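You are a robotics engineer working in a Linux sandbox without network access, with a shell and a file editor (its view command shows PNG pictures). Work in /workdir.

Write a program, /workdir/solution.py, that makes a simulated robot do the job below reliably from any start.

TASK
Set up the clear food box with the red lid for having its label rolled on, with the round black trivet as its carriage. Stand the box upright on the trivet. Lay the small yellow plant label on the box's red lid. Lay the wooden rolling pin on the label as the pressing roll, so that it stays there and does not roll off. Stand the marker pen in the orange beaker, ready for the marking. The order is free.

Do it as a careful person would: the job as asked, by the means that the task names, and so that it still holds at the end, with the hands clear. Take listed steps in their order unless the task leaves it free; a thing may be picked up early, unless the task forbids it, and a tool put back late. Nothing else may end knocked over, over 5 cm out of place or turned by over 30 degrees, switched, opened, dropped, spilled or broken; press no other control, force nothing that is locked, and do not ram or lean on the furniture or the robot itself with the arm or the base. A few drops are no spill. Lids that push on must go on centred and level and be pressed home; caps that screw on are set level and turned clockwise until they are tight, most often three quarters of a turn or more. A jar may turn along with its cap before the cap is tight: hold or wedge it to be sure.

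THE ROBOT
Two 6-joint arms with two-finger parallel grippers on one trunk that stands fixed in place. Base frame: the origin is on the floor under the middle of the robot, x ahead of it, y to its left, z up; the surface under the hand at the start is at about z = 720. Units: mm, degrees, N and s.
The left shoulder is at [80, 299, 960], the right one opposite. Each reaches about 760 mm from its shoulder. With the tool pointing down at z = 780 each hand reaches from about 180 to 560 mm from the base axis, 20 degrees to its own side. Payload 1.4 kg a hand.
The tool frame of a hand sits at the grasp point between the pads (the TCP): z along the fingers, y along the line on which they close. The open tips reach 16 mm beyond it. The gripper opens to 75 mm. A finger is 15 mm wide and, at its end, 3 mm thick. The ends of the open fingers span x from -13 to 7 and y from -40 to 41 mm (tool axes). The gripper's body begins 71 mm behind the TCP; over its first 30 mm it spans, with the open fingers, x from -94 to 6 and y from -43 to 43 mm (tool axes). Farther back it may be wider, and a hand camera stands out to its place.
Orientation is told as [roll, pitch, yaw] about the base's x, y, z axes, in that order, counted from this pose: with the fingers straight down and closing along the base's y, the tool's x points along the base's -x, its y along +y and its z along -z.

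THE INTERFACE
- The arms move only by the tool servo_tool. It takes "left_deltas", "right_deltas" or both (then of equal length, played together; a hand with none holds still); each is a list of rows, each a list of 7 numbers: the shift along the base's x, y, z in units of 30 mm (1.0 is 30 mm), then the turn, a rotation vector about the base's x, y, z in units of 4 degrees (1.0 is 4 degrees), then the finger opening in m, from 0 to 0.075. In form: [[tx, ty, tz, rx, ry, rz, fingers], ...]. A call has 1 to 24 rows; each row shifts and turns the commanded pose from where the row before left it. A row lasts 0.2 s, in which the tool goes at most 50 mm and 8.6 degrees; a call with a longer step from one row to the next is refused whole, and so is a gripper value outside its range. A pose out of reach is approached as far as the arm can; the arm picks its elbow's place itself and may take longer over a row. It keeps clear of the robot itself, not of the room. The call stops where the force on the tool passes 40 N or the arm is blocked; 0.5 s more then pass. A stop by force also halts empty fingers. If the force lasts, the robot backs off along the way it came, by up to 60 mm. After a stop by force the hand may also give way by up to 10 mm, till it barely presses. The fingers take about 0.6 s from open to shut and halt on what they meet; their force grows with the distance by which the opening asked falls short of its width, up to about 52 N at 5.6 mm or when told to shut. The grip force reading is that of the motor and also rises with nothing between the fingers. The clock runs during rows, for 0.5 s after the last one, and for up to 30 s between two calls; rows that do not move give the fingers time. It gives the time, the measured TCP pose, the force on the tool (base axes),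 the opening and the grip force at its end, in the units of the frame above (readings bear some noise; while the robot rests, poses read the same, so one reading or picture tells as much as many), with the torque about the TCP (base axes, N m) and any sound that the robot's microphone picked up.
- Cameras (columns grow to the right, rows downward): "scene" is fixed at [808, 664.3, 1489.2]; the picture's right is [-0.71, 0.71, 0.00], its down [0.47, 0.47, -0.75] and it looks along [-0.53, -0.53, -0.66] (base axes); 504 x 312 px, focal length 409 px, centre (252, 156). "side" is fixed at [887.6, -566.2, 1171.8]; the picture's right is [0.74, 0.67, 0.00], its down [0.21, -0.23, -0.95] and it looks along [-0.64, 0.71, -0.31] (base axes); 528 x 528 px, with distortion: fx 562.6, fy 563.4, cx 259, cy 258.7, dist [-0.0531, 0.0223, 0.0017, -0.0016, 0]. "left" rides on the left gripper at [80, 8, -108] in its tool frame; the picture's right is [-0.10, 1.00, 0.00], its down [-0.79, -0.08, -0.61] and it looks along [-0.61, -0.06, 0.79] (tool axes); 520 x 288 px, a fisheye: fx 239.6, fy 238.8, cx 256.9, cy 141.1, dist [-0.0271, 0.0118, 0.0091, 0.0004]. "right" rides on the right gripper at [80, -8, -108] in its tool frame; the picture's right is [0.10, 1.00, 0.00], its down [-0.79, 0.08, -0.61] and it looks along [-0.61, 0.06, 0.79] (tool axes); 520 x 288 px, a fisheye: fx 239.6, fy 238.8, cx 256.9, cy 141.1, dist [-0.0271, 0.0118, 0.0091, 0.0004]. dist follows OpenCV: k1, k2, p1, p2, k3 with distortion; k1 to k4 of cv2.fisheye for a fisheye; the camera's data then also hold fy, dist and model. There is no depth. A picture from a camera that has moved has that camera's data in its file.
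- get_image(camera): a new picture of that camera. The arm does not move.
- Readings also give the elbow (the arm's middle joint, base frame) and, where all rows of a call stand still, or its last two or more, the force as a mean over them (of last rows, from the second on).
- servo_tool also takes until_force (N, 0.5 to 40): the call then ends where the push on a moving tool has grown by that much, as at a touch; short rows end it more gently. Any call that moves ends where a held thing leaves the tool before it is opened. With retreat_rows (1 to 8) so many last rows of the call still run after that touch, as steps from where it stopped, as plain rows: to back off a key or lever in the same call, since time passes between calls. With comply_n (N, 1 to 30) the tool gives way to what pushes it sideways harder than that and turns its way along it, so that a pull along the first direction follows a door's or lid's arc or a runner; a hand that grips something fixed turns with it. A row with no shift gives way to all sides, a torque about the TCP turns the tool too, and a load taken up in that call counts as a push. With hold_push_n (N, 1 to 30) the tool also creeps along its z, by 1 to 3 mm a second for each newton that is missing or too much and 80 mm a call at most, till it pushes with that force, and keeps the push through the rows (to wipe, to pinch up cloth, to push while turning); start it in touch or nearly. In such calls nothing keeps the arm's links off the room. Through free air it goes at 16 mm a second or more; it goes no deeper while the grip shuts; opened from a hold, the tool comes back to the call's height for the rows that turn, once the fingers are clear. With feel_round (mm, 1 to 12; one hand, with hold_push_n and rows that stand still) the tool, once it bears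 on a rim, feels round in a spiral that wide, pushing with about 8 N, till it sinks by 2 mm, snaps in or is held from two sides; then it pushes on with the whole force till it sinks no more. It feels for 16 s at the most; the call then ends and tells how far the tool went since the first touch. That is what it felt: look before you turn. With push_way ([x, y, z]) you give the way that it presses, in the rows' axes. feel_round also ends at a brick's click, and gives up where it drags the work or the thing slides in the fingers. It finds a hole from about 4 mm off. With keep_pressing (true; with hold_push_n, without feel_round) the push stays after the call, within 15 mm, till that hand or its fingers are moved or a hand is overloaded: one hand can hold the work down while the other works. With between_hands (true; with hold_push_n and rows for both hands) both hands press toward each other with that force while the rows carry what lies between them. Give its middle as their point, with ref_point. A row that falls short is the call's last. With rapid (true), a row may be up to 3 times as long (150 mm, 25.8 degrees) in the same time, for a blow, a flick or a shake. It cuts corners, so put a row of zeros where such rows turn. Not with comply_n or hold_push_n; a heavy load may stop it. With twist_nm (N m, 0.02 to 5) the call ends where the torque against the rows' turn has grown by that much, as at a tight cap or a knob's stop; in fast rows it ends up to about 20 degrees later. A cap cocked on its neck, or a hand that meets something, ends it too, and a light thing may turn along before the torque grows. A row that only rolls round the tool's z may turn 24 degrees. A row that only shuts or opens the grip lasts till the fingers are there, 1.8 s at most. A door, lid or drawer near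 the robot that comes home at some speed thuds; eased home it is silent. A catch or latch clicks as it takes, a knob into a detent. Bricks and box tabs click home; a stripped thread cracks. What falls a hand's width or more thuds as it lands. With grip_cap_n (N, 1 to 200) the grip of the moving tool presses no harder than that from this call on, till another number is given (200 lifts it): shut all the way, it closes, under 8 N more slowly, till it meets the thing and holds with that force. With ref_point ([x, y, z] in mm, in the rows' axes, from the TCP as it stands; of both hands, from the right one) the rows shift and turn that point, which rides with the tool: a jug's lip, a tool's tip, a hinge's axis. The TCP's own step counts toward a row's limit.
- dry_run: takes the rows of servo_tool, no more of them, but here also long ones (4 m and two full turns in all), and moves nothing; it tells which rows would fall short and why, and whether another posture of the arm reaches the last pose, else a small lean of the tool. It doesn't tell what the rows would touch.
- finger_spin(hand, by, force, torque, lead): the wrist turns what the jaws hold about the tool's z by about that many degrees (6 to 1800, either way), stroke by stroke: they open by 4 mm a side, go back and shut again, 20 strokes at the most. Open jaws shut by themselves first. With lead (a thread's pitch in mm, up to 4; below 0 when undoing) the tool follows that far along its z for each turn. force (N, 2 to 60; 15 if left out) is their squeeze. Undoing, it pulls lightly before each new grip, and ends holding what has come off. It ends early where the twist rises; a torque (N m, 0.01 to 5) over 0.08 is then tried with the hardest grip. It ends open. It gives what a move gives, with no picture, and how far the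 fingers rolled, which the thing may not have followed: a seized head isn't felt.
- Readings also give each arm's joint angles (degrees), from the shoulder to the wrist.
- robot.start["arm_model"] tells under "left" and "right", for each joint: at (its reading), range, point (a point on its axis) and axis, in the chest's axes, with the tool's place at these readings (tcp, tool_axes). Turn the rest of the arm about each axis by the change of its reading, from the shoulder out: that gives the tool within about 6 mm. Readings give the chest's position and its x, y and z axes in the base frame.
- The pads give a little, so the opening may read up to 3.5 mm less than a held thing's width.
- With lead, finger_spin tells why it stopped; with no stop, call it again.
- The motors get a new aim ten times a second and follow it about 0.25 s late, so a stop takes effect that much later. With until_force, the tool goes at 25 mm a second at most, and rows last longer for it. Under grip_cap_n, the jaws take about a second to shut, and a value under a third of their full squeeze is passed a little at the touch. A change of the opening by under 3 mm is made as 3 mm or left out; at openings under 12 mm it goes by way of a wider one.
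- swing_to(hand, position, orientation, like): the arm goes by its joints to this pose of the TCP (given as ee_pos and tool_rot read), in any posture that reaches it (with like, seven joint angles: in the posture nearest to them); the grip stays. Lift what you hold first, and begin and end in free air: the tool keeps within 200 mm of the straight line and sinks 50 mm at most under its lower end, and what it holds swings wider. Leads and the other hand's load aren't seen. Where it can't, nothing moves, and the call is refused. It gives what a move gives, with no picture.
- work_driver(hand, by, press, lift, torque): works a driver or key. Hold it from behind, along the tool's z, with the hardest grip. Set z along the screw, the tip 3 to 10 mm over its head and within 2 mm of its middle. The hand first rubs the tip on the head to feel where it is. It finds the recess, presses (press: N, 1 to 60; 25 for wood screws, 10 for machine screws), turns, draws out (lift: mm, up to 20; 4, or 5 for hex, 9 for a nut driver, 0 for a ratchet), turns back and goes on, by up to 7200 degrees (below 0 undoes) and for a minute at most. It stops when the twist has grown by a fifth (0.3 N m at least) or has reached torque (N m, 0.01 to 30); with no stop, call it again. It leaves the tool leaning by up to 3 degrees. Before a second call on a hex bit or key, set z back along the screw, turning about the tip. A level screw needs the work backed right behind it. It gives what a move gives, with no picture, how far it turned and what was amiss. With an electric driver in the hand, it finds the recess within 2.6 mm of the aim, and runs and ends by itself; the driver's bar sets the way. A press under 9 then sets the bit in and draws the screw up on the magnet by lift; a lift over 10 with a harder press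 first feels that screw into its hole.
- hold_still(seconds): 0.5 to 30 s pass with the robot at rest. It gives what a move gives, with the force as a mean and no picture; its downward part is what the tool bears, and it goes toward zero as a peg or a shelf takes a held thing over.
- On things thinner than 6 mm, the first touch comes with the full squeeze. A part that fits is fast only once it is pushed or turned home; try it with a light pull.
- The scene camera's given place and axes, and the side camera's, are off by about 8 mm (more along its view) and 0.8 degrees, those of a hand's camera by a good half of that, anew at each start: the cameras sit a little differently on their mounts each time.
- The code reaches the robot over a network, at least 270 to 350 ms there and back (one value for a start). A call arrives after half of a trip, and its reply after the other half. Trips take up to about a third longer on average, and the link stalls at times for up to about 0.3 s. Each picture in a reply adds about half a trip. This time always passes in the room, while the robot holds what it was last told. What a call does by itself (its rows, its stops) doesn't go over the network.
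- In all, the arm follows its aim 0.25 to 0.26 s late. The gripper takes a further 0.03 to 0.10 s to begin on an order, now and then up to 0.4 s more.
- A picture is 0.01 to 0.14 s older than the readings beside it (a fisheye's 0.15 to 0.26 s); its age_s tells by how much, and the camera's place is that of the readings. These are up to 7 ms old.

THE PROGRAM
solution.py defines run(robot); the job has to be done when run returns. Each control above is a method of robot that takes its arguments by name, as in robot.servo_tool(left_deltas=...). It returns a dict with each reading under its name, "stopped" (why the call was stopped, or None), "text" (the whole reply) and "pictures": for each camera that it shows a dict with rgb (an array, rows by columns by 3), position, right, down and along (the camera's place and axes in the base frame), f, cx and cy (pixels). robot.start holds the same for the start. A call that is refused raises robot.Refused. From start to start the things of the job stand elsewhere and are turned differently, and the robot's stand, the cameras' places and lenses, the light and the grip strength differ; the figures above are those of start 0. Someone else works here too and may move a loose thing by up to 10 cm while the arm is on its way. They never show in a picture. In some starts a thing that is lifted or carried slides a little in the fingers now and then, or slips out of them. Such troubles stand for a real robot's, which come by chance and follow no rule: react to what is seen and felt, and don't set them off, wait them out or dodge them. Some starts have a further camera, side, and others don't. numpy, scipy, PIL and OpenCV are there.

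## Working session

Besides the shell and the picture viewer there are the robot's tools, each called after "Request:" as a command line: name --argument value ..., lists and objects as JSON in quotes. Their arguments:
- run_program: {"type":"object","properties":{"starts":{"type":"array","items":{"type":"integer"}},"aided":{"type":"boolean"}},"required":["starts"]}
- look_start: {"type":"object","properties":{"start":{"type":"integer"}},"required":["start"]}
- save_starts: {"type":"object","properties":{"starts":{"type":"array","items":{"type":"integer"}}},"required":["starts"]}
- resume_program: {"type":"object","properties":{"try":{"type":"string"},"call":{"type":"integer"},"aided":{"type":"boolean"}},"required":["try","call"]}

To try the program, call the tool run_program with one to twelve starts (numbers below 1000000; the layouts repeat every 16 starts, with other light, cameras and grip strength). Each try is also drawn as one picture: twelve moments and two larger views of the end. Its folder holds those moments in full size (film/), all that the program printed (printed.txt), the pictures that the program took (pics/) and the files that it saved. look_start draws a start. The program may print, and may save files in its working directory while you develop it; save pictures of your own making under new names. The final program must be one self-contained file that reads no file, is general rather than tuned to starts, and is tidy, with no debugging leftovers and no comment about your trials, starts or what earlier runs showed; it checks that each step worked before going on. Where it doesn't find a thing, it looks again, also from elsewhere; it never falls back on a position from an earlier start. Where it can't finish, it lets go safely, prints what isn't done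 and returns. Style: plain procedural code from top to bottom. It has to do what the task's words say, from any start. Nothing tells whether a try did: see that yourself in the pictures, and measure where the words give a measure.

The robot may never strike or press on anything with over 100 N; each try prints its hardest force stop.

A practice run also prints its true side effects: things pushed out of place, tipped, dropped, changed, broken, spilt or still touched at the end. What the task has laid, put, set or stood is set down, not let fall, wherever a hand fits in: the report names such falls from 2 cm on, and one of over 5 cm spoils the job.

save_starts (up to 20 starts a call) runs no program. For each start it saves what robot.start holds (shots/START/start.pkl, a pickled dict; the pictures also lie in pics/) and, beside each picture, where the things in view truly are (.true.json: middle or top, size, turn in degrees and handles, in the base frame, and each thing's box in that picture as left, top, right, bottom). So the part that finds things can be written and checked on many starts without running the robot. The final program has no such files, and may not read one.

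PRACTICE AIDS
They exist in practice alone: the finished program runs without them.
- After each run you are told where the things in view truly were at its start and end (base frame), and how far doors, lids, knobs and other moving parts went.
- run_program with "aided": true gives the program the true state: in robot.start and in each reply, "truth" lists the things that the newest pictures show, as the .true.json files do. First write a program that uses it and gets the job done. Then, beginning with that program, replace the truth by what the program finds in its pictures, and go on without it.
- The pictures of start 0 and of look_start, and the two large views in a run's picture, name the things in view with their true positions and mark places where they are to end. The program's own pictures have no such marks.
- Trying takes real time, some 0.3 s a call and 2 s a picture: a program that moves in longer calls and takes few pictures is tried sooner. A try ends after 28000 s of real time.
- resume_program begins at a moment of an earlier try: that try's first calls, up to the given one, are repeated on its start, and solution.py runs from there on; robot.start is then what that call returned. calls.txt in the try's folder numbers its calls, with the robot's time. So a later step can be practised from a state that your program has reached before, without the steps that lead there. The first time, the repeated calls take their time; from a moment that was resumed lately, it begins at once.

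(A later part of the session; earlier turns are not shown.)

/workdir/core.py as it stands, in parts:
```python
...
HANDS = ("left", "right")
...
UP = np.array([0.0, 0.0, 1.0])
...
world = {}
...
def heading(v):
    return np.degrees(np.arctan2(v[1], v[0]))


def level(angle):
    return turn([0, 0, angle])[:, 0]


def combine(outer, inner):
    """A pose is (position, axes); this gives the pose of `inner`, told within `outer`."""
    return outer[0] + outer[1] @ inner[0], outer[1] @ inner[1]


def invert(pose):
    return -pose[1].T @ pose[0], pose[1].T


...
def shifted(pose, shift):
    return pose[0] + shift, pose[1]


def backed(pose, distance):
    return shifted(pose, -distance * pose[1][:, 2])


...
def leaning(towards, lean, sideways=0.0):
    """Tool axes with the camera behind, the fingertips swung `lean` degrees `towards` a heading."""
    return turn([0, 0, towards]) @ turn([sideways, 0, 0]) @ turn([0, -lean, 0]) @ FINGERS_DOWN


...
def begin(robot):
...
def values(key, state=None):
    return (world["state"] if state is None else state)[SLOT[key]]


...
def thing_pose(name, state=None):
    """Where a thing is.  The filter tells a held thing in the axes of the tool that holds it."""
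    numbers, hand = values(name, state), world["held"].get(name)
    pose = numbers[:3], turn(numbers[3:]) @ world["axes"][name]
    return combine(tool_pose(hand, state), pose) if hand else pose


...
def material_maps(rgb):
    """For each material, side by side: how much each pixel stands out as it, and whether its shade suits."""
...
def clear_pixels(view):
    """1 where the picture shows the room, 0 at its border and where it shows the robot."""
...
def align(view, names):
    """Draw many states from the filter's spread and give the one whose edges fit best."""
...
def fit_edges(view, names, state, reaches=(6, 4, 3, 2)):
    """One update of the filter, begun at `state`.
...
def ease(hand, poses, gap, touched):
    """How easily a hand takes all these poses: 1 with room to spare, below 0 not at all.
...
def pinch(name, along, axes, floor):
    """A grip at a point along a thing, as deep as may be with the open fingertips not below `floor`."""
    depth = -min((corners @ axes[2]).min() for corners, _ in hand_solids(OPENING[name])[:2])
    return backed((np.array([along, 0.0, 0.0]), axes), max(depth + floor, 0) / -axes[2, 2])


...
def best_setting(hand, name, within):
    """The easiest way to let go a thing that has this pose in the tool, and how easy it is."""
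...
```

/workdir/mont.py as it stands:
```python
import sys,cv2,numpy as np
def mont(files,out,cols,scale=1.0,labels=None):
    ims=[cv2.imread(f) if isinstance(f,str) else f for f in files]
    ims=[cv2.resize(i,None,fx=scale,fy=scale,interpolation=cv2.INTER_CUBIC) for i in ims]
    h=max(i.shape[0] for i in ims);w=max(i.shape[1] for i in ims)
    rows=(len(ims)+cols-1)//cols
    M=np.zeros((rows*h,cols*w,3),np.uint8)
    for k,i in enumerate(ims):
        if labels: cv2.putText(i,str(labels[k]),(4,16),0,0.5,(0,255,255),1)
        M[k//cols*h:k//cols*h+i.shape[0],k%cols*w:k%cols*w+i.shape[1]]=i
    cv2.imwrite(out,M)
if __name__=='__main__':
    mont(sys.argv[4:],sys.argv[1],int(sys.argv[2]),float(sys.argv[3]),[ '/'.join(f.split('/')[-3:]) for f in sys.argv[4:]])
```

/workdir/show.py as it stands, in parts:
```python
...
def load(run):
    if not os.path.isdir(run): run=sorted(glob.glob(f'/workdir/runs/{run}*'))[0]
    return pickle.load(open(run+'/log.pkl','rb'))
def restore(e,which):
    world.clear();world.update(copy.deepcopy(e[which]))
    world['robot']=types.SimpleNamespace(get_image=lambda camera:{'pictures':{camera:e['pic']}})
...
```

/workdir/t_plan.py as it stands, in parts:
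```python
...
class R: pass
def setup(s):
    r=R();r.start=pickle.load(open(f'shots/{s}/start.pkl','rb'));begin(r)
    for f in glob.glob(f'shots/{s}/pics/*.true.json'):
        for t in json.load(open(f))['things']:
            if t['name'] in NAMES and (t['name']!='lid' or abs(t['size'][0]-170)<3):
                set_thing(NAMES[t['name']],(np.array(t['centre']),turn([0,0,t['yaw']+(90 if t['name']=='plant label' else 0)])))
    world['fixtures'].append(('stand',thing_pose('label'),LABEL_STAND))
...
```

```bash
cd /workdir && sed -n 42,84p runs/017_start0/dev.txt | cut -c1-200; for s in 4 8; do echo == $s; grep -n "text:\|STOP" -B1 runs/017_start$s/dev.txt | cut -c1-200; tail -32 runs/017_start$s/dev.txt | cut -c1-170; done; head -8 runs/017_start9/dev.txt; python3 show.py 017_start9 all 1.2 3
```

```text
#53 t=111 travel<carry_box  23 l [407.7  21.8 867.5] F[-2.3  1.7  0. ] gap 0.0 g11  
#55 look left 0.5s box:0.94[ 8 -2 0] trivet:0.80[ 6 -1 -1] label:0.99[7 0 0] pen:LOST
#56 t=115 travel<carry_box  12 r [ 408.  -256.1  875.8] F[ 0.4 -0.5  1.8] gap 0.0 g40  
#58 look right 0.6s box:0.89[ 8 -2 0] trivet:0.71[ 6 -1 -1] beaker:0.89[7 1 0] label:0.89[7 0 0] pen:LOST
#59 t=120 glide<carry_box  11 l [422.4  -4.  809.9] F[-3.   2.4  1.5] gap 0.0 g11 | r [ 420.2 -233.5  816.6] F[ 0.2 -0.4  1.9] gap 0.0 g40  
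#61 look left 0.5s box:0.97[ 7 -2 0] trivet:0.79[ 7 -1 -1] label:0.91[7 0 0] pen:LOST
#63 look right 0.6s box:0.91[ 7 -2 0] trivet:0.69[ 7 -2 -1] beaker:0.77[7 1 0] label:0.24[ 7 -1 0] pen:LOST
#64 t=126 glide<carry_box  9 l [430.5 -21.3 783.3] F[-3.6  3.1  1.8] gap 0.0 g11 | r [ 429.5 -217.8  787.1] F[-2.3 -0.1  2. ] gap 0.0 g39  
#66 look left 0.4s box:0.97[ 7 -2 0] trivet:0.75[ 7 -2 -1] pen:LOST
#68 look right 0.5s box:0.82[ 6 -3 0] trivet:0.53[ 7 -2 -1] beaker:0.57[7 1 0] pen:LOST
#69 look scene 0.3s box:0.59[ 6 -2 1] trivet:0.81[ 7 -2 -1] beaker:0.81[8 0 0] label:1.00[ 7 -1 0] pen:LOST pin:0.93[7 0 0]
#70 t=132 glide<carry_box  4 l [429.2 -23.6 777.8] F[-3.8  2.9  2.3] gap 0.0 g11 | r [ 428.7 -214.1  782.8] F[-0.1 -0.4  2.3] gap 0.0 g40  
#71 t=133 glide<settle<carry_box  2 l [429.8 -23.1 777.8] F[-5.9  4.1  1.5] gap 0.0 g11 | r [ 429.9 -213.4  784.4] F[-2.7 -0.8 -0.1] gap 0.0 g40  
#72 t=135 glide<settle<carry_box  3 l [430.4 -24.7 778.4] F[ 2.3 -0.7  0.5] gap 0.0 g11 | r [ 422.7 -213.3  781.1] F[-2.  -0.4 -1.2] gap 0.0 g40  
#73 t=136 glide<settle<carry_box  3 l [429.6 -22.8 777.8] F[ 1.8 -0.9  0.3] gap 0.0 g11 | r [ 429.1 -214.3  784.5] F[-0.4  0.4 -0.9] gap 0.0 g40  
#74 t=138 glide<carry_box  3 l [430.4 -25.4 778. ] F[-4.2  3.   1.2] gap 0.0 g11 | r [ 428.1 -211.5  782.7] F[ 2.9 -1.5 -1.6] gap 0.0 g39  
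#75 t=140 exert<carry_box  8 l [430.4 -27.2 778.5] F[3.1 2.9 0.4] gap 0.0 g11 | r [ 426.7 -210.3  783. ] F[ 0.7 -4.  -2. ] gap 0.0 g40  
#77 look left 0.4s box:0.97[ 5 -3 1] trivet:0.20[-51 -27 -1] pen:LOST
#79 look right 0.5s box:0.93[ 5 -2 1] trivet:0.06[-51 -27 -1] beaker:0.42[8 0 0] pen:LOST
#80 t=146 glide<bring<carry_box  9 l [429.7 -27.  812.7] F[ 1.6  4.  -4. ] gap 0.0 g10 | r [ 426.4 -209.9  819.7] F[-0.7 -3.9 -2.5] gap 0.0 g40  
#82 look right 0.5s box:0.97[ 6 -2 -1] trivet:0.06[-51 -27 -1] beaker:0.71[8 0 0] pen:LOST
#84 look left 0.7s box:0.95[ 6 -3 0] trivet:0.12[-51 -27 -1] label:0.93[ 7 -1 0] pen:LOST
#85 t=155 glide<bring<carry_box  21 l [440.4 152.5 818.6] F[ 3.2  2.9 -1.5] gap 0.0 g11 | r [437.5 -28.6 824.4] F[-4.4 -6.6 -0.4] gap 0.0 g40  
#87 look right 0.7s box:0.97[ 7 -1 -2] trivet:0.01[-51 -27 -1] beaker:0.89[8 0 0] label:0.81[ 6 -2 0] pen:LOST
#89 look left 0.7s box:0.92[ 7 -1 -2] trivet:0.05[-51 -27 -1] label:0.15[ 6 -2 0] pen:LOST
#90 t=161 glide<bring<carry_box  11 l [439.7 152.3 796. ] F[0.4 3.3 1. ] gap 0.0 g11 | r [436.6 -28.2 801.2] F[ 0.2 -4.   2.1] gap 0.0 g39  
#92 look right 0.7s box:0.97[ 6 -2 -3] trivet:0.01[-51 -27 -1] beaker:0.89[8 0 0] label:0.67[ 6 -2 0] pen:LOST
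#94 look left 0.6s box:0.99[ 6 -2 -3] trivet:0.02[-51 -28 -1] pen:LOST
#95 t=167 exert<carry_box  8 l [439.7 153.  794.5] F[-2.7  1.2  1.8] gap 0.0 g11 | r [437.4 -30.5 799. ] F[0.  0.3 4. ] gap 0.0 g40  
#96 t=169 glide<carry_box  5 l [436.6 163.9 793.5] F[ 0.1 -0.6 -0.1] gap 0.0 g11 | r [436.5 -42.5 795.6] F[ 3.7  2.5 -1.6] gap 0.0 g39  
#97 t=172 glide<carry_box  11 l [416.8 186.1 846.4] F[-0.5 -0.1 -2.4] gap 0.0 g11 | r [420.  -65.7 847. ] F[ 2.8  3.3 -1.8] gap 0.0 g40  
#98 t=176 travel<park<survey  14 l [330.2 335.8 993.4] F[ 0.7 -0.1 -0.9] gap 74.9 g0  
#99 t=181 travel<park<survey  21 r [ 336.6 -331.2  993.7] F[4.  0.5 1.7] gap 74.9 g0  
#100 look scene 0.6s box:0.98[ 5 -4 0] trivet:0.80[ 7 -2 -1] beaker:0.79[8 0 0] label:1.00[ 7 -2 0] pen:LOST pin:0.93[7 0 0]
#101 look side 1.1s box:0.68[ 6 -4 0] trivet:0.87[ 3 -1 -1] beaker:0.81[8 0 0] label:0.99[ 7 -2 0] pen:LOST pin:0.56[7 0 0]
#103 look left 0.4s box:0.92[ 6 -3 0] trivet:0.89[ 3 -1 -1] beaker:0.30[8 0 0] label:0.99[ 7 -2 0] pen:LOST pin:0.91[7 0 0]
#105 look right 0.4s box:0.99[ 6 -4 0] trivet:0.45[ 4 -2 -1] beaker:0.94[ 8 -1 0] pen:LOST pin:0.83[7 0 0]
#106 t=191 travel<take  14 l [495.7 220.  906.9] F[0.1 0.5 0.9] gap 31.8 g0  
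#108 look left 0.6s box:0.46[ 6 -4 0] trivet:0.53[ 4 -2 -1] label:0.66[ 7 -2 0] pen:LOST
#109 look scene 0.3s box:0.83[ 6 -4 0] trivet:0.64[ 4 -2 -1] beaker:0.80[ 8 -1 0] label:0.96[ 7 -2 0] pen:LOST pin:0.93[7 0 0]
#110 t=196 glide<take  11 l [529.4 222.2 850.9] F[-4.5  0.7  0.6] gap 31.8 g0  
#112 look left 0.6s box:0.39[ 6 -4 0] trivet:0.51[ 4 -2 -1] label:0.66[ 7 -2 0] pen:LOST
#113 look scene 0.3s trivet:0.52[ 4 -2 -1] beaker:0.77[ 8 -1 0] label:0.88[ 7 -2 0] pen:LOST pin:0.79[7 0 0]
== 4
#164 t=265 glide<take  8 r [351.6 -15.3 758.6] F[-2.6 -2.   2.1] gap 75.1 g0  
#166 look right 0.6s box:0.91[2 1 0] trivet:0.54[ 4 3 -1] label:0.54[3 2 1] pen:LOST pin:0.15[2 4 0]
#167 t=268 glide<take  3 r [351.9 -16.1 754.3] F[-1.9 -1.5  1.1] gap 75.1 g0  
#168 t=269 glide<settle<take  2 r [352.9 -15.5 754.5] F[-2.5 -2.3  1.5] gap 75.1 g0  
#169 t=271 grip<take {'grip_cap_n': 60} 6 r [352.9 -15.3 754.7] F[-2.5 -1.3  1.6] gap 55.1 g56  
#170 t=274 exert<take  8 r [353.7 -15.3 755.3] F[-2.3 -0.6 -1.6] gap 55.1 g56  
#171 t=276 glide<take  9 r [352.4 -17.3 801.8] F[ 0.4 -0.5 -8. ] gap 55.1 g56  
#173 look right 0.4s box:0.95[2 1 0] label:0.77[3 2 1] pen:LOST pin:0.21[4 4 2]
#174 look scene 0.3s box:0.81[2 1 0] trivet:0.98[ 4 3 -1] beaker:0.82[ 3 4 -1] label:0.97[3 3 1] pen:LOST pin:0.85[3 4 2]
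#175 t=282 travel<put  17 r [498.  -51.7 899.8] F[-3.3 -1.4 -5.8] gap 55.1 g56  
#177 look right 0.4s box:0.34[3 2 0] trivet:0.51[ 4 3 -1] pen:LOST pin:0.23[4 5 4]
#178 look scene 0.5s box:0.65[3 2 0] trivet:0.93[ 4 3 -1] beaker:0.81[ 3 4 -1] label:0.42[3 3 1] pen:LOST pin:0.68[3 4 6]
#179 t=287 glide<put  8 r [495.3 -51.5 866.2] F[ 0.   0.1 -3.8] gap 55.1 g55  
#181 look right 0.4s box:0.28[3 2 0] trivet:0.54[ 4 3 -1] pen:LOST pin:0.25[4 5 4]
#182 look scene 0.3s box:0.61[3 2 0] trivet:0.96[ 4 3 -1] beaker:0.81[ 3 4 -1] label:0.32[3 3 1] pen:LOST pin:0.76[4 6 4]
#183 t=291 glide<put  5 r [495.7 -50.2 844.3] F[-0.2 -0.3 -3.5] gap 55.1 g56  
#185 look right 0.4s box:0.50[3 2 0] trivet:0.51[ 4 3 -1] pen:LOST pin:0.24[3 5 1]
#186 look scene 0.4s box:0.57[3 2 0] trivet:0.96[ 4 3 -1] beaker:0.81[ 3 4 -1] label:0.24[3 3 0] pen:LOST pin:0.74[3 3 2]
#187 t=294 glide<put  3 r [495.9 -49.4 842.9] F[-4.1 -3.9 -1.1] gap 55.1 g56  
#188 t=295 glide<settle<put  3 r [503.3 -47.2 842.6] F[-5.4 -3.6 -1.5] gap 55.1 g56  
#189 t=297 glide<settle<put  3 r [503.4 -47.8 842.8] F[ 3.6  3.7 -1.7] gap 55.1 g56  
#190 t=298 glide<settle<put  3 r [503.1 -47.7 842.6] F[ 1.9  2.4 -2.6] gap 55.1 g56  
#191 t=300 exert<let_go<put  8 r [502.4 -47.1 841.3] F[0.4 1.6 2.6] gap 55.1 g56  
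#192 t=302 grip<let_go<put  6 r [500.9 -46.4 840.2] F[2.1 1.6 1.8] gap 59.2 g0  
#193 t=305 grip<let_go<put  6 r [499.2 -46.4 839.3] F[ 0.  -0.1  1.3] gap 74.1 g0  
#194 t=308 glide<let_go<put  13 r [473.3 -63.3 880.7] F[ 4.7  3.4 -0.5] gap 74.1 g0  
#195 t=313 travel<park<survey  23 r [ 334.8 -342.3  989.9] F[4.2 0.3 1.5] gap 74.1 g0  
#196 look scene 0.8s box:0.51[4 2 0] trivet:0.91[ 4 3 -1] beaker:0.81[ 3 5 -1] label:0.39[4 3 0] pen:LOST pin:0.72[4 2 0]
#197 look side 0.8s box:0.65[3 2 0] trivet:0.76[ 4 3 -1] beaker:0.65[ 3 5 -1] pen:LOST pin:0.74[ 4 12 0]
#199 look left 0.9s box:0.63[3 2 0] trivet:0.90[ 4 3 -1] beaker:0.75[ 3 5 -1] pen:LOST pin:0.40[ 4 11 0]
#201 look right 0.8s box:0.61[3 2 0] trivet:0.83[ 4 3 -1] beaker:1.00[ 3 5 -1] pen:LOST pin:0.37[ 5 12 0]
cpu 51.327640551
== 8
#168 t=300 glide<settle<take  3 l [356.7  24.1 741.4] F[ 2.5 -3.4 -0.9] gap 74.9 g0  
#169 t=302 glide<settle<take  3 l [356.   25.6 741.4] F[ 2.  -3.6 -2. ] gap 75.0 g0  
#170 t=303 glide<settle<take  3 l [352.7  28.3 741.5] F[ 0.1 -0.2 -1.8] gap 75.0 g0  
#171 t=305 grip<take {'grip_cap_n': 60} 6 l [354.1  28.5 742.6] F[ 1.2 -0.8 -0.3] gap 55.2 g50  
#172 t=308 exert<take  8 l [353.6  27.6 742.8] F[ 1.2  0.3 -3.5] gap 55.2 g50  
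#173 t=310 glide<take  9 l [349.4  31.6 789.2] F[ 0.3 -0.3 -8.3] gap 55.2 g50  
#175 look left 0.6s box:0.91[ 8 -11  1] trivet:0.15[ 11 -11 -1] label:0.22[13 -9 4] pen:LOST pin:0.15[12 -6 0]
#176 look scene 0.4s box:0.76[ 8 -11  1] trivet:0.69[ 11 -11 -1] beaker:0.72[ 14 -12 -1] label:0.87[13 -9 4] pen:LOST pin:0.55[10 -8 1]
#177 t=317 travel<put  17 l [492.2  -6.5 883.1] F[-3.   3.5 -5.3] gap 55.2 g50  
#179 look left 0.8s box:0.20[ 9 -11  1] trivet:0.39[ 10 -11 -1] pen:LOST pin:0.22[ 12 -10  6]
#180 look scene 0.4s box:0.88[ 9 -11  1] trivet:0.58[ 10 -11 -1] beaker:0.69[ 14 -12 -1] label:0.68[13 -9 4] pen:LOST pin:0.45[12 -9 5]
#181 t=322 glide<put  7 l [494.2 -10.4 851.2] F[-0.1  0.6 -3.5] gap 55.2 g50  
#183 look left 0.4s box:0.18[ 9 -11  1] trivet:0.34[ 10 -11 -1] pen:LOST pin:0.24[ 10 -11  5]
#184 look scene 0.4s box:0.77[ 9 -12  1] trivet:0.61[ 10 -11 -1] beaker:0.72[ 15 -12 -1] label:0.49[13 -9 4] pen:LOST pin:0.48[ 11 -11  3]
#185 t=326 glide<put  5 l [493.2 -10.5 826.8] F[ 1.4  0.2 -2.8] gap 55.2 g50  
#187 look left 0.4s box:0.18[ 9 -12  1] trivet:0.42[ 10 -11 -1] pen:LOST pin:0.22[ 10 -10  3]
#188 look scene 0.4s box:0.70[ 9 -12  1] trivet:0.58[ 10 -11 -1] beaker:0.70[ 15 -12 -1] label:0.29[13 -9 3] pen:LOST pin:0.49[ 10 -10  2]
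#189 t=330 glide<put  3 l [498.9 -13.6 825.4] F[-0.8  0.3 -1.6] gap 55.2 g50  
#190 t=332 glide<settle<put  4 l [500.  -12.9 825.5] F[ 3.2 -4.  -3. ] gap 55.2 g50  
#191 t=334 glide<settle<put  4 l [498.6 -12.7 825.2] F[ 3.8 -4.  -4.2] gap 55.2 g50  
#192 t=335 glide<settle<put  4 l [498.1 -11.8 825.1] F[ 0.4 -0.9 -3.5] gap 55.2 g50  
#193 t=338 exert<let_go<put  8 l [496.7 -11.3 824.9] F[ 2.9 -2.7  1.6] gap 55.2 g49  
#194 t=340 grip<let_go<put  6 l [493.5  -9.3 821.3] F[-1.6  1.2  1.2] gap 59.4 g0  
#195 t=342 grip<let_go<put  6 l [496.2 -10.9 824.2] F[-2.   1.8  1.6] gap 74.2 g0  
#196 t=346 glide<let_go<put  13 l [461.   15.7 860.5] F[ 3.3 -1.9 -1.1] gap 74.3 g0  
#197 t=352 travel<park<survey  24 l [323.5 343.  980.8] F[ 3.6 -0.9  1. ] gap 74.3 g0  
#198 t=353 travel<park<survey  3 l [318. 345. 982.] F[ 2.  -0.3  0.4] gap 74.3 g0  
#199 look scene 1.2s box:0.67[ 10 -12  1] trivet:0.56[ 11 -11 -1] beaker:0.73[ 15 -12 -1] label:0.04[ 20 -11  4] pen:LOST pin:0.53[ 13 -10  3]
#200 look side 1.1s box:0.74[ 10 -11  1] trivet:0.42[ 11 -11 -1] beaker:0.69[ 15 -12 -1] label:0.02[ 20 -11  4] pen:LOST pin:0.60[ 12 -10  2]
#202 look left 1.4s box:0.53[ 10 -11  1] trivet:0.89[ 11 -11 -1] beaker:0.81[ 15 -12 -1] pen:LOST pin:0.38[ 12 -10  2]
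#204 look right 0.8s box:0.58[ 10 -11  1] trivet:0.69[ 11 -11 -1] pen:LOST pin:0.35[ 12 -10  2]
cpu 59.131713776
#1 t=3 travel<park<survey  13 l [339.9 339.9 990. ] F[3.  1.  1.8] gap 75.0 g0  
#2 t=7 travel<park<survey  13 r [ 337.1 -339.   989.6] F[ 3.6 -1.1  2.2] gap 75.0 g0  
#3 look scene 10.1s box:0.98[-17  2  0] trivet:0.99[-13  5  0] beaker:0.92[-14  7 -1] label:1.00[-14  5  0] pen:0.92[-18  4  0] pin:0.73[-23  2 -1]
#4 look side 1.0s box:0.90[-9 2 0] trivet:0.92[-7 3 0] beaker:0.89[-7 5 -1] label:0.95[-7 4 0] pen:0.74[-10  4  0] pin:0.60[-14  1 -1]
#6 look left 0.5s box:0.96[-7 3 0] trivet:0.96[-6 5 -1] beaker:0.84[-5 7 -1] label:1.00[-5 5 0] pen:1.00[-8 5 0] pin:0.92[-8 3 0]
#8 look right 0.7s box:0.89[-8 2 0] trivet:0.91[-7 3 -1] beaker:0.99[-6 6 -1] pen:0.74[-9 4 0] pin:0.85[-8 2 0]
#9 t=29 travel<take  19 l [404.5 206.1 844.4] F[-0.9  0.5  1.7] gap 39.9 g0  
#11 look left 0.6s trivet:0.64[-6 3 -1] label:0.98[-5 3 0] pen:0.79[-8 4 0] pin:0.33[-7 2 0]
```

View /workdir/v/show.png

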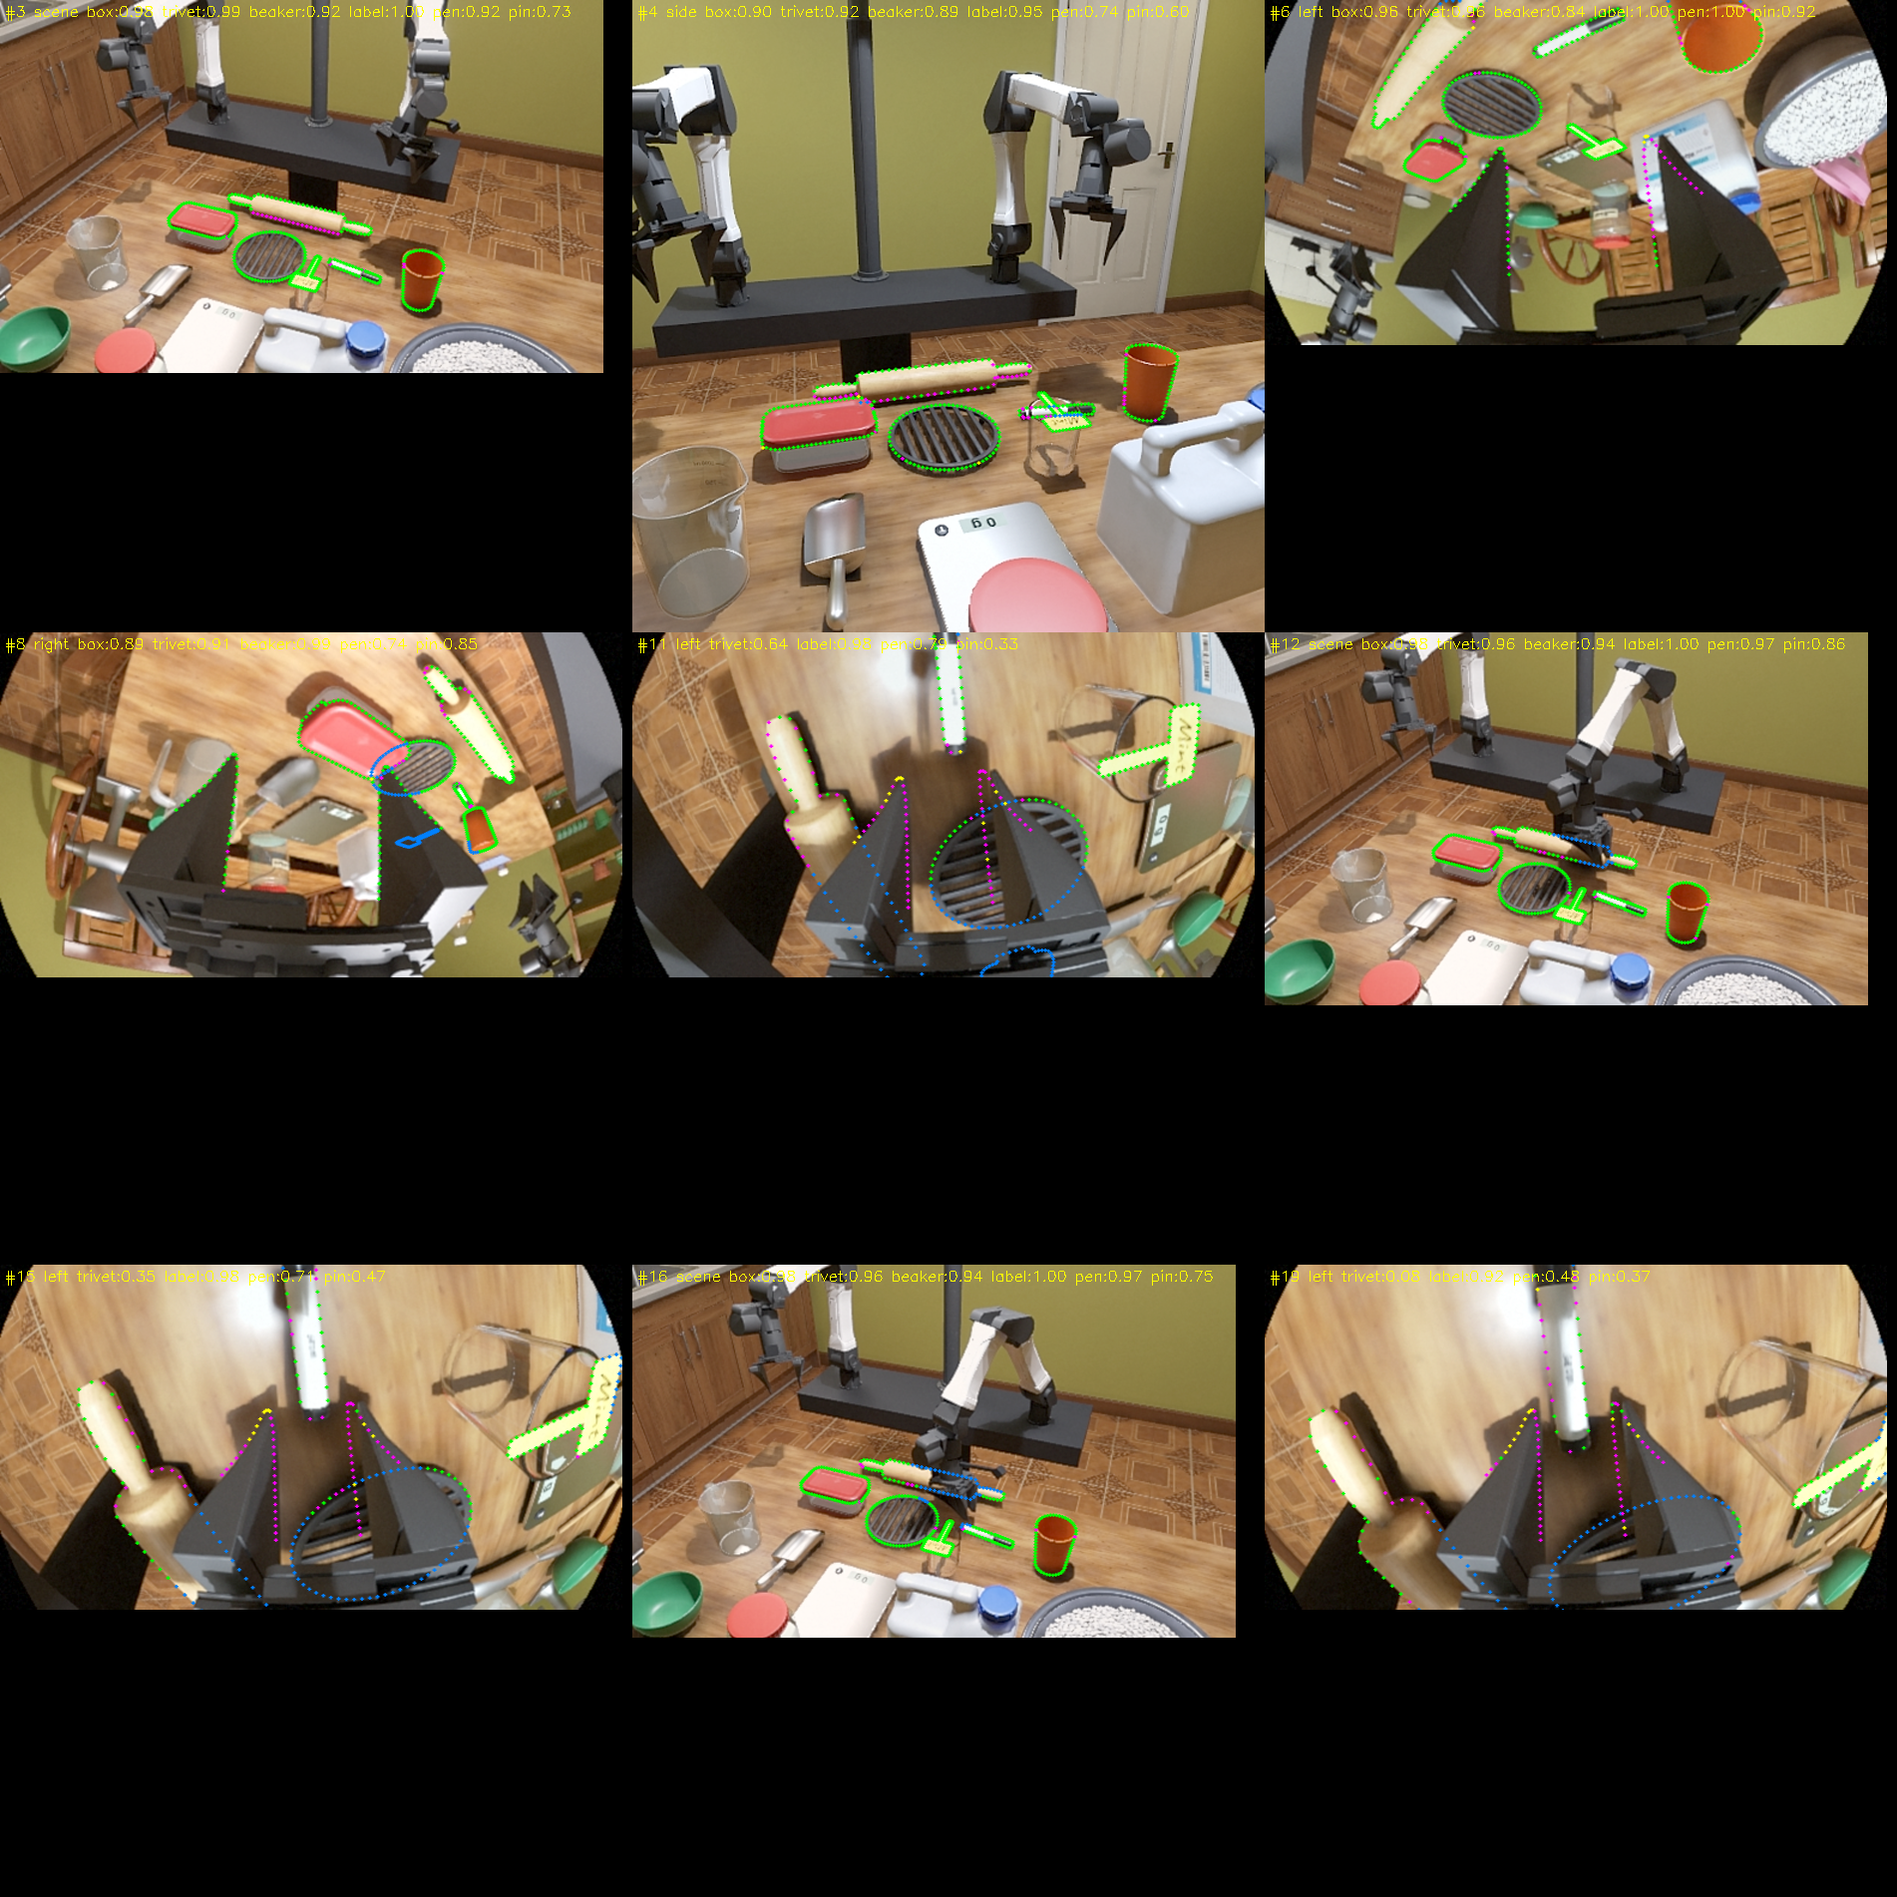

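```bash
cd /workdir && cat > t_fing.py <<'E'
import os
os.environ['OMP_NUM_THREADS']='1';os.environ['OPENBLAS_NUM_THREADS']='1'
from t_plan import *
import types
from show import load,restore
M=[]
def fit(hand,pic):
    v={"camera":hand,"picture":pic,"maps":material_maps(pic['rgb'])};v['clear']=clear_pixels(v)
    st,cov,sh=fit_edges(v,['fingers'],align(v,['fingers']))
    return values(hand+' mount',st),sh['fingers'][0]
for s in range(56):
    r=R();r.start=pickle.load(open(f'shots/{s}/start.pkl','rb'));begin(r);line=f'{s:2d}'
    for h in HANDS:
        m,w=fit(h,r.start['pictures'][h]);M.append(np.r_[m,w]);line+=f' {m[:3]} {w:.2f}'
    if min(M[-1][-1],M[-2][-1])<0.8 or s==9: print(line)
M=np.array(M);print(M.mean(0),M.std(0),np.abs(M).max(0))
for e in load('017_start9'):
    if e['n'] in(6,8):
        restore(e,'before');print(fit(e['cam'],e['pic']),values(e['cam']+' mount',e['after']['state']))
E
python3 t_fing.py
```

```text
 2 [-3.3  3.7  9.6] 0.89 [0.8 1.  3.1] 0.75
 4 [ 2.6 -0.1 -5.3] 0.86 [ 2.8 -3.2 -3.8] 0.72
 6 [-0.2  1.   2.2] 0.96 [-2.1  0.6  0.2] 0.79
 9 [-3.6 -5.2  9.4] 0.87 [-5.2 -0.1 -2. ] 0.75
11 [-5.8  1.2  1.7] 0.92 [ 7.7  0.9 -2.4] 0.75
13 [1.  1.  0.5] 0.86 [ 6.9  2.2 -0.7] 0.80
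15 [ 0.1 -3.1  1.6] 0.79 [-3.4  0.4  0.2] 0.84
21 [ 1.1  1.8 -1.2] 0.79 [-0.   0.4  4.5] 0.87
22 [-9.  -0.7  3.8] 0.93 [-6.8  3.2  2.7] 0.77
24 [-1.5  0.   2.4] 0.82 [ 1.4 -2.1  3.4] 0.78
29 [-1.6 -2.8  1.8] 0.90 [ 1.5  1.6 -1. ] 0.76
30 [ 1.3  2.7 -4.3] 0.90 [-1.4 -2.2 -0.2] 0.74
31 [ 7.1 -4.   2.6] 0.89 [-4.9 -1.4  0.7] 0.78
39 [-1.3 -4.8 -1.8] 0.92 [ 9.1 -1.8 -2.3] 0.76
41 [-9.3  0.5  5.6] 0.95 [ 0.8 -1.8 -2.7] 0.75
42 [ 1.9 -0.4  1. ] 0.93 [ 5.2 -2.7 -0.1] 0.76
44 [  7.8   1.3 -13.8] 0.96 [-4.  -2.2 -3. ] 0.78
45 [ 3.1  3.9 -3.2] 0.86 [-8.6 -0.9 11.9] 0.70
47 [  2.3   3.6 -13.1] 0.87 [-4.4 -7.2  1.3] 0.78
52 [ 0.1  4.8 -0.5] 0.86 [ 6.5 -7.4  1.3] 0.75
[-0.  -0.2  0.5  0.   0.  -0.   0.9] [4.5 2.9 4.5 0.1 0.  0.1 0.1] [11.4  7.4 14.6  0.2  0.1  0.2  1. ]
(array([-3.5, -5.2,  9.7,  0. ,  0.1,  0.1]), np.float64(0.9362587928771973)) [ 4.5 -0.8 -2.4  0.  -0.   0. ]
(array([-5.3, -0.2, -1.1, -0.1,  0. ,  0.1]), np.float64(0.9267915487289429)) [-5.4 -0.2 -1.3 -0.1  0.1  0.1]
```

```bash
cd /workdir && cat > t_pen.py <<'E'
import os
os.environ['OMP_NUM_THREADS']='1';os.environ['OPENBLAS_NUM_THREADS']='1'
from t_plan import *
def desc(A): 
    z=A[:,2];return 'tilt %2.0f->%4.0f cam %4.0f'%(np.degrees(np.arccos(-z[2])),heading(z),heading(A[:,0]))
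name='pen'
for s in map(int,sys.argv[1:]):
    setup(s);print(s,thing_pose('pen')[0],round(heading(thing_pose('pen')[1][:,0])),thing_pose('beaker')[0],thing_pose('label')[0])
    for fam,leans in ((1,(-30,-20,-10,0,15,30)),(-1,(-15,0,15,25,33))):
        line=''
        for lean in leans:
            picks=[]
            for end,sw in itertools.product((0,180),(0,-12,12)):
                hold=pinch(name,fam*49*level(end)[0],leaning(end,lean,sw),-9);tool=combine(thing_pose(name),hold)
                picks.append((ease('left',[tool,backed(tool,100),shifted(tool,50*UP)],40,[name,'table']),end,sw,hold))
            w,end,sw,hold=max(picks,key=lambda p:p[0])
            w2,st=best_setting('left',name,invert(hold))
            line+=f' | {lean:3d}: {w:5.2f} {w2:5.2f}'
        print('   ',fam,line,flush=True)
E
(python3 t_pen.py 2 5 6 0 & python3 t_pen.py 11 12 13 8 > /tmp/b.txt; wait; cat /tmp/b.txt); python3 - <<'E'
from t_plan import *
setup(0);print(world['arm']['left']['range'])
E
```

```text
2 [477. 216. 729.] -138 [514. 380. 778.] [600. 148. 813.]
    1  | -30: -1.84  0.99 | -20: -0.90  0.99 | -10:  0.13  0.98 |   0:  0.16  0.98 |  15:  0.92 -0.02 |  30:  0.93  0.81
    -1  | -15:  0.78 -0.93 |   0:  1.00 -1.82 |  15:  1.00  0.94 |  25:  0.29  0.97 |  33: -0.64  0.95
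5 [453. 126. 729.] -123 [575. 210. 778.] [600.  80. 813.]
    1  | -30: -2.01  0.98 | -20: -0.91  1.00 | -10:  0.07  1.00 |   0:  0.15  0.95 |  15:  1.00  0.23 |  30:  0.35  0.78
    -1  | -15:  0.46 -0.12 |   0:  1.00 -1.84 |  15:  1.00 -0.14 |  25:  0.16 -9.00 |  33: -0.81  0.42
6 [398. 256. 729.] 51 [413. 402. 778.] [550. 190. 813.]
    1  | -30: -1.75  0.97 | -20: -0.92  1.00 | -10:  0.10  1.00 |   0:  0.71  0.95 |  15:  0.05  0.01 |  30:  0.59  0.28
    -1  | -15:  0.77 -0.14 |   0:  1.00  0.12 |  15:  1.00  0.63 |  25:  0.26  0.95 |  33: -0.70  0.95
0 [425. 305. 729.] 90 [422. 479. 778.] [550. 221. 813.]
    1  | -30:  0.04  0.98 | -20:  1.00  0.98 | -10:  1.00  0.98 |   0:  1.00  0.93 |  15:  1.00 -0.03 |  30:  1.00  0.02
    -1  | -15:  1.00 -0.38 |   0:  1.00  0.13 |  15:  0.89  0.63 |  25:  0.35  0.97 |  33:  0.00  0.92
11 [407.  88. 729.] -111 [438. 268. 778.] [583.  50. 813.]
    1  | -30: -2.33  1.00 | -20: -1.56  0.98 | -10: -1.32  0.98 |   0: -0.39  0.93 |  15:  0.66  0.18 |  30:  0.68  0.24
    -1  | -15:  0.87 -0.65 |   0:  0.59  0.46 |  15:  0.25  0.99 |  25: -0.99  1.00 |  33: -1.36  1.00
12 [423. 258. 729.] -13 [450. 366. 778.] [550. 202. 813.]
    1  | -30: -9.00  0.99 | -20: -9.00  0.99 | -10: -2.25  0.99 |   0: -1.29  0.93 |  15: -0.11  0.21 |  30:  0.19  0.13
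    -1  | -15: -0.17 -0.13 |   0:  0.90  0.33 |  15:  1.00  0.93 |  25:  1.00  0.99 |  33:  0.69  0.82
13 [521. 251. 729.] -149 [673. 272. 778.] [650. 154. 813.]
    1  | -30: -9.00  0.78 | -20: -9.00  0.96 | -10: -9.00  0.96 |   0: -1.24  0.94 |  15: -0.63  0.18 |  30:  0.51 -9.00
    -1  | -15:  0.52 -0.66 |   0:  1.00 -1.83 |  15:  1.00 -3.53 |  25:  0.40 -9.00 |  33: -0.42 -9.00
8 [455. 304. 729.] -116 [638. 279. 778.] [600. 164. 813.]
    1  | -30: -0.77  0.97 | -20:  0.98  1.00 | -10:  1.00  0.98 |   0:  1.00  0.95 |  15:  1.00  0.22 |  30:  1.00 -9.00
    -1  | -15:  1.00 -0.93 |   0:  1.00 -1.82 |  15:  1.00 -3.53 |  25:  0.58 -9.00 |  33: -0.47 -9.00
[[-148.  173.]
 [ -88.  118.]
 [   2.  175.]
 [ -88.   88.]
 [   2.  178.]
 [-118.  118.]]
```

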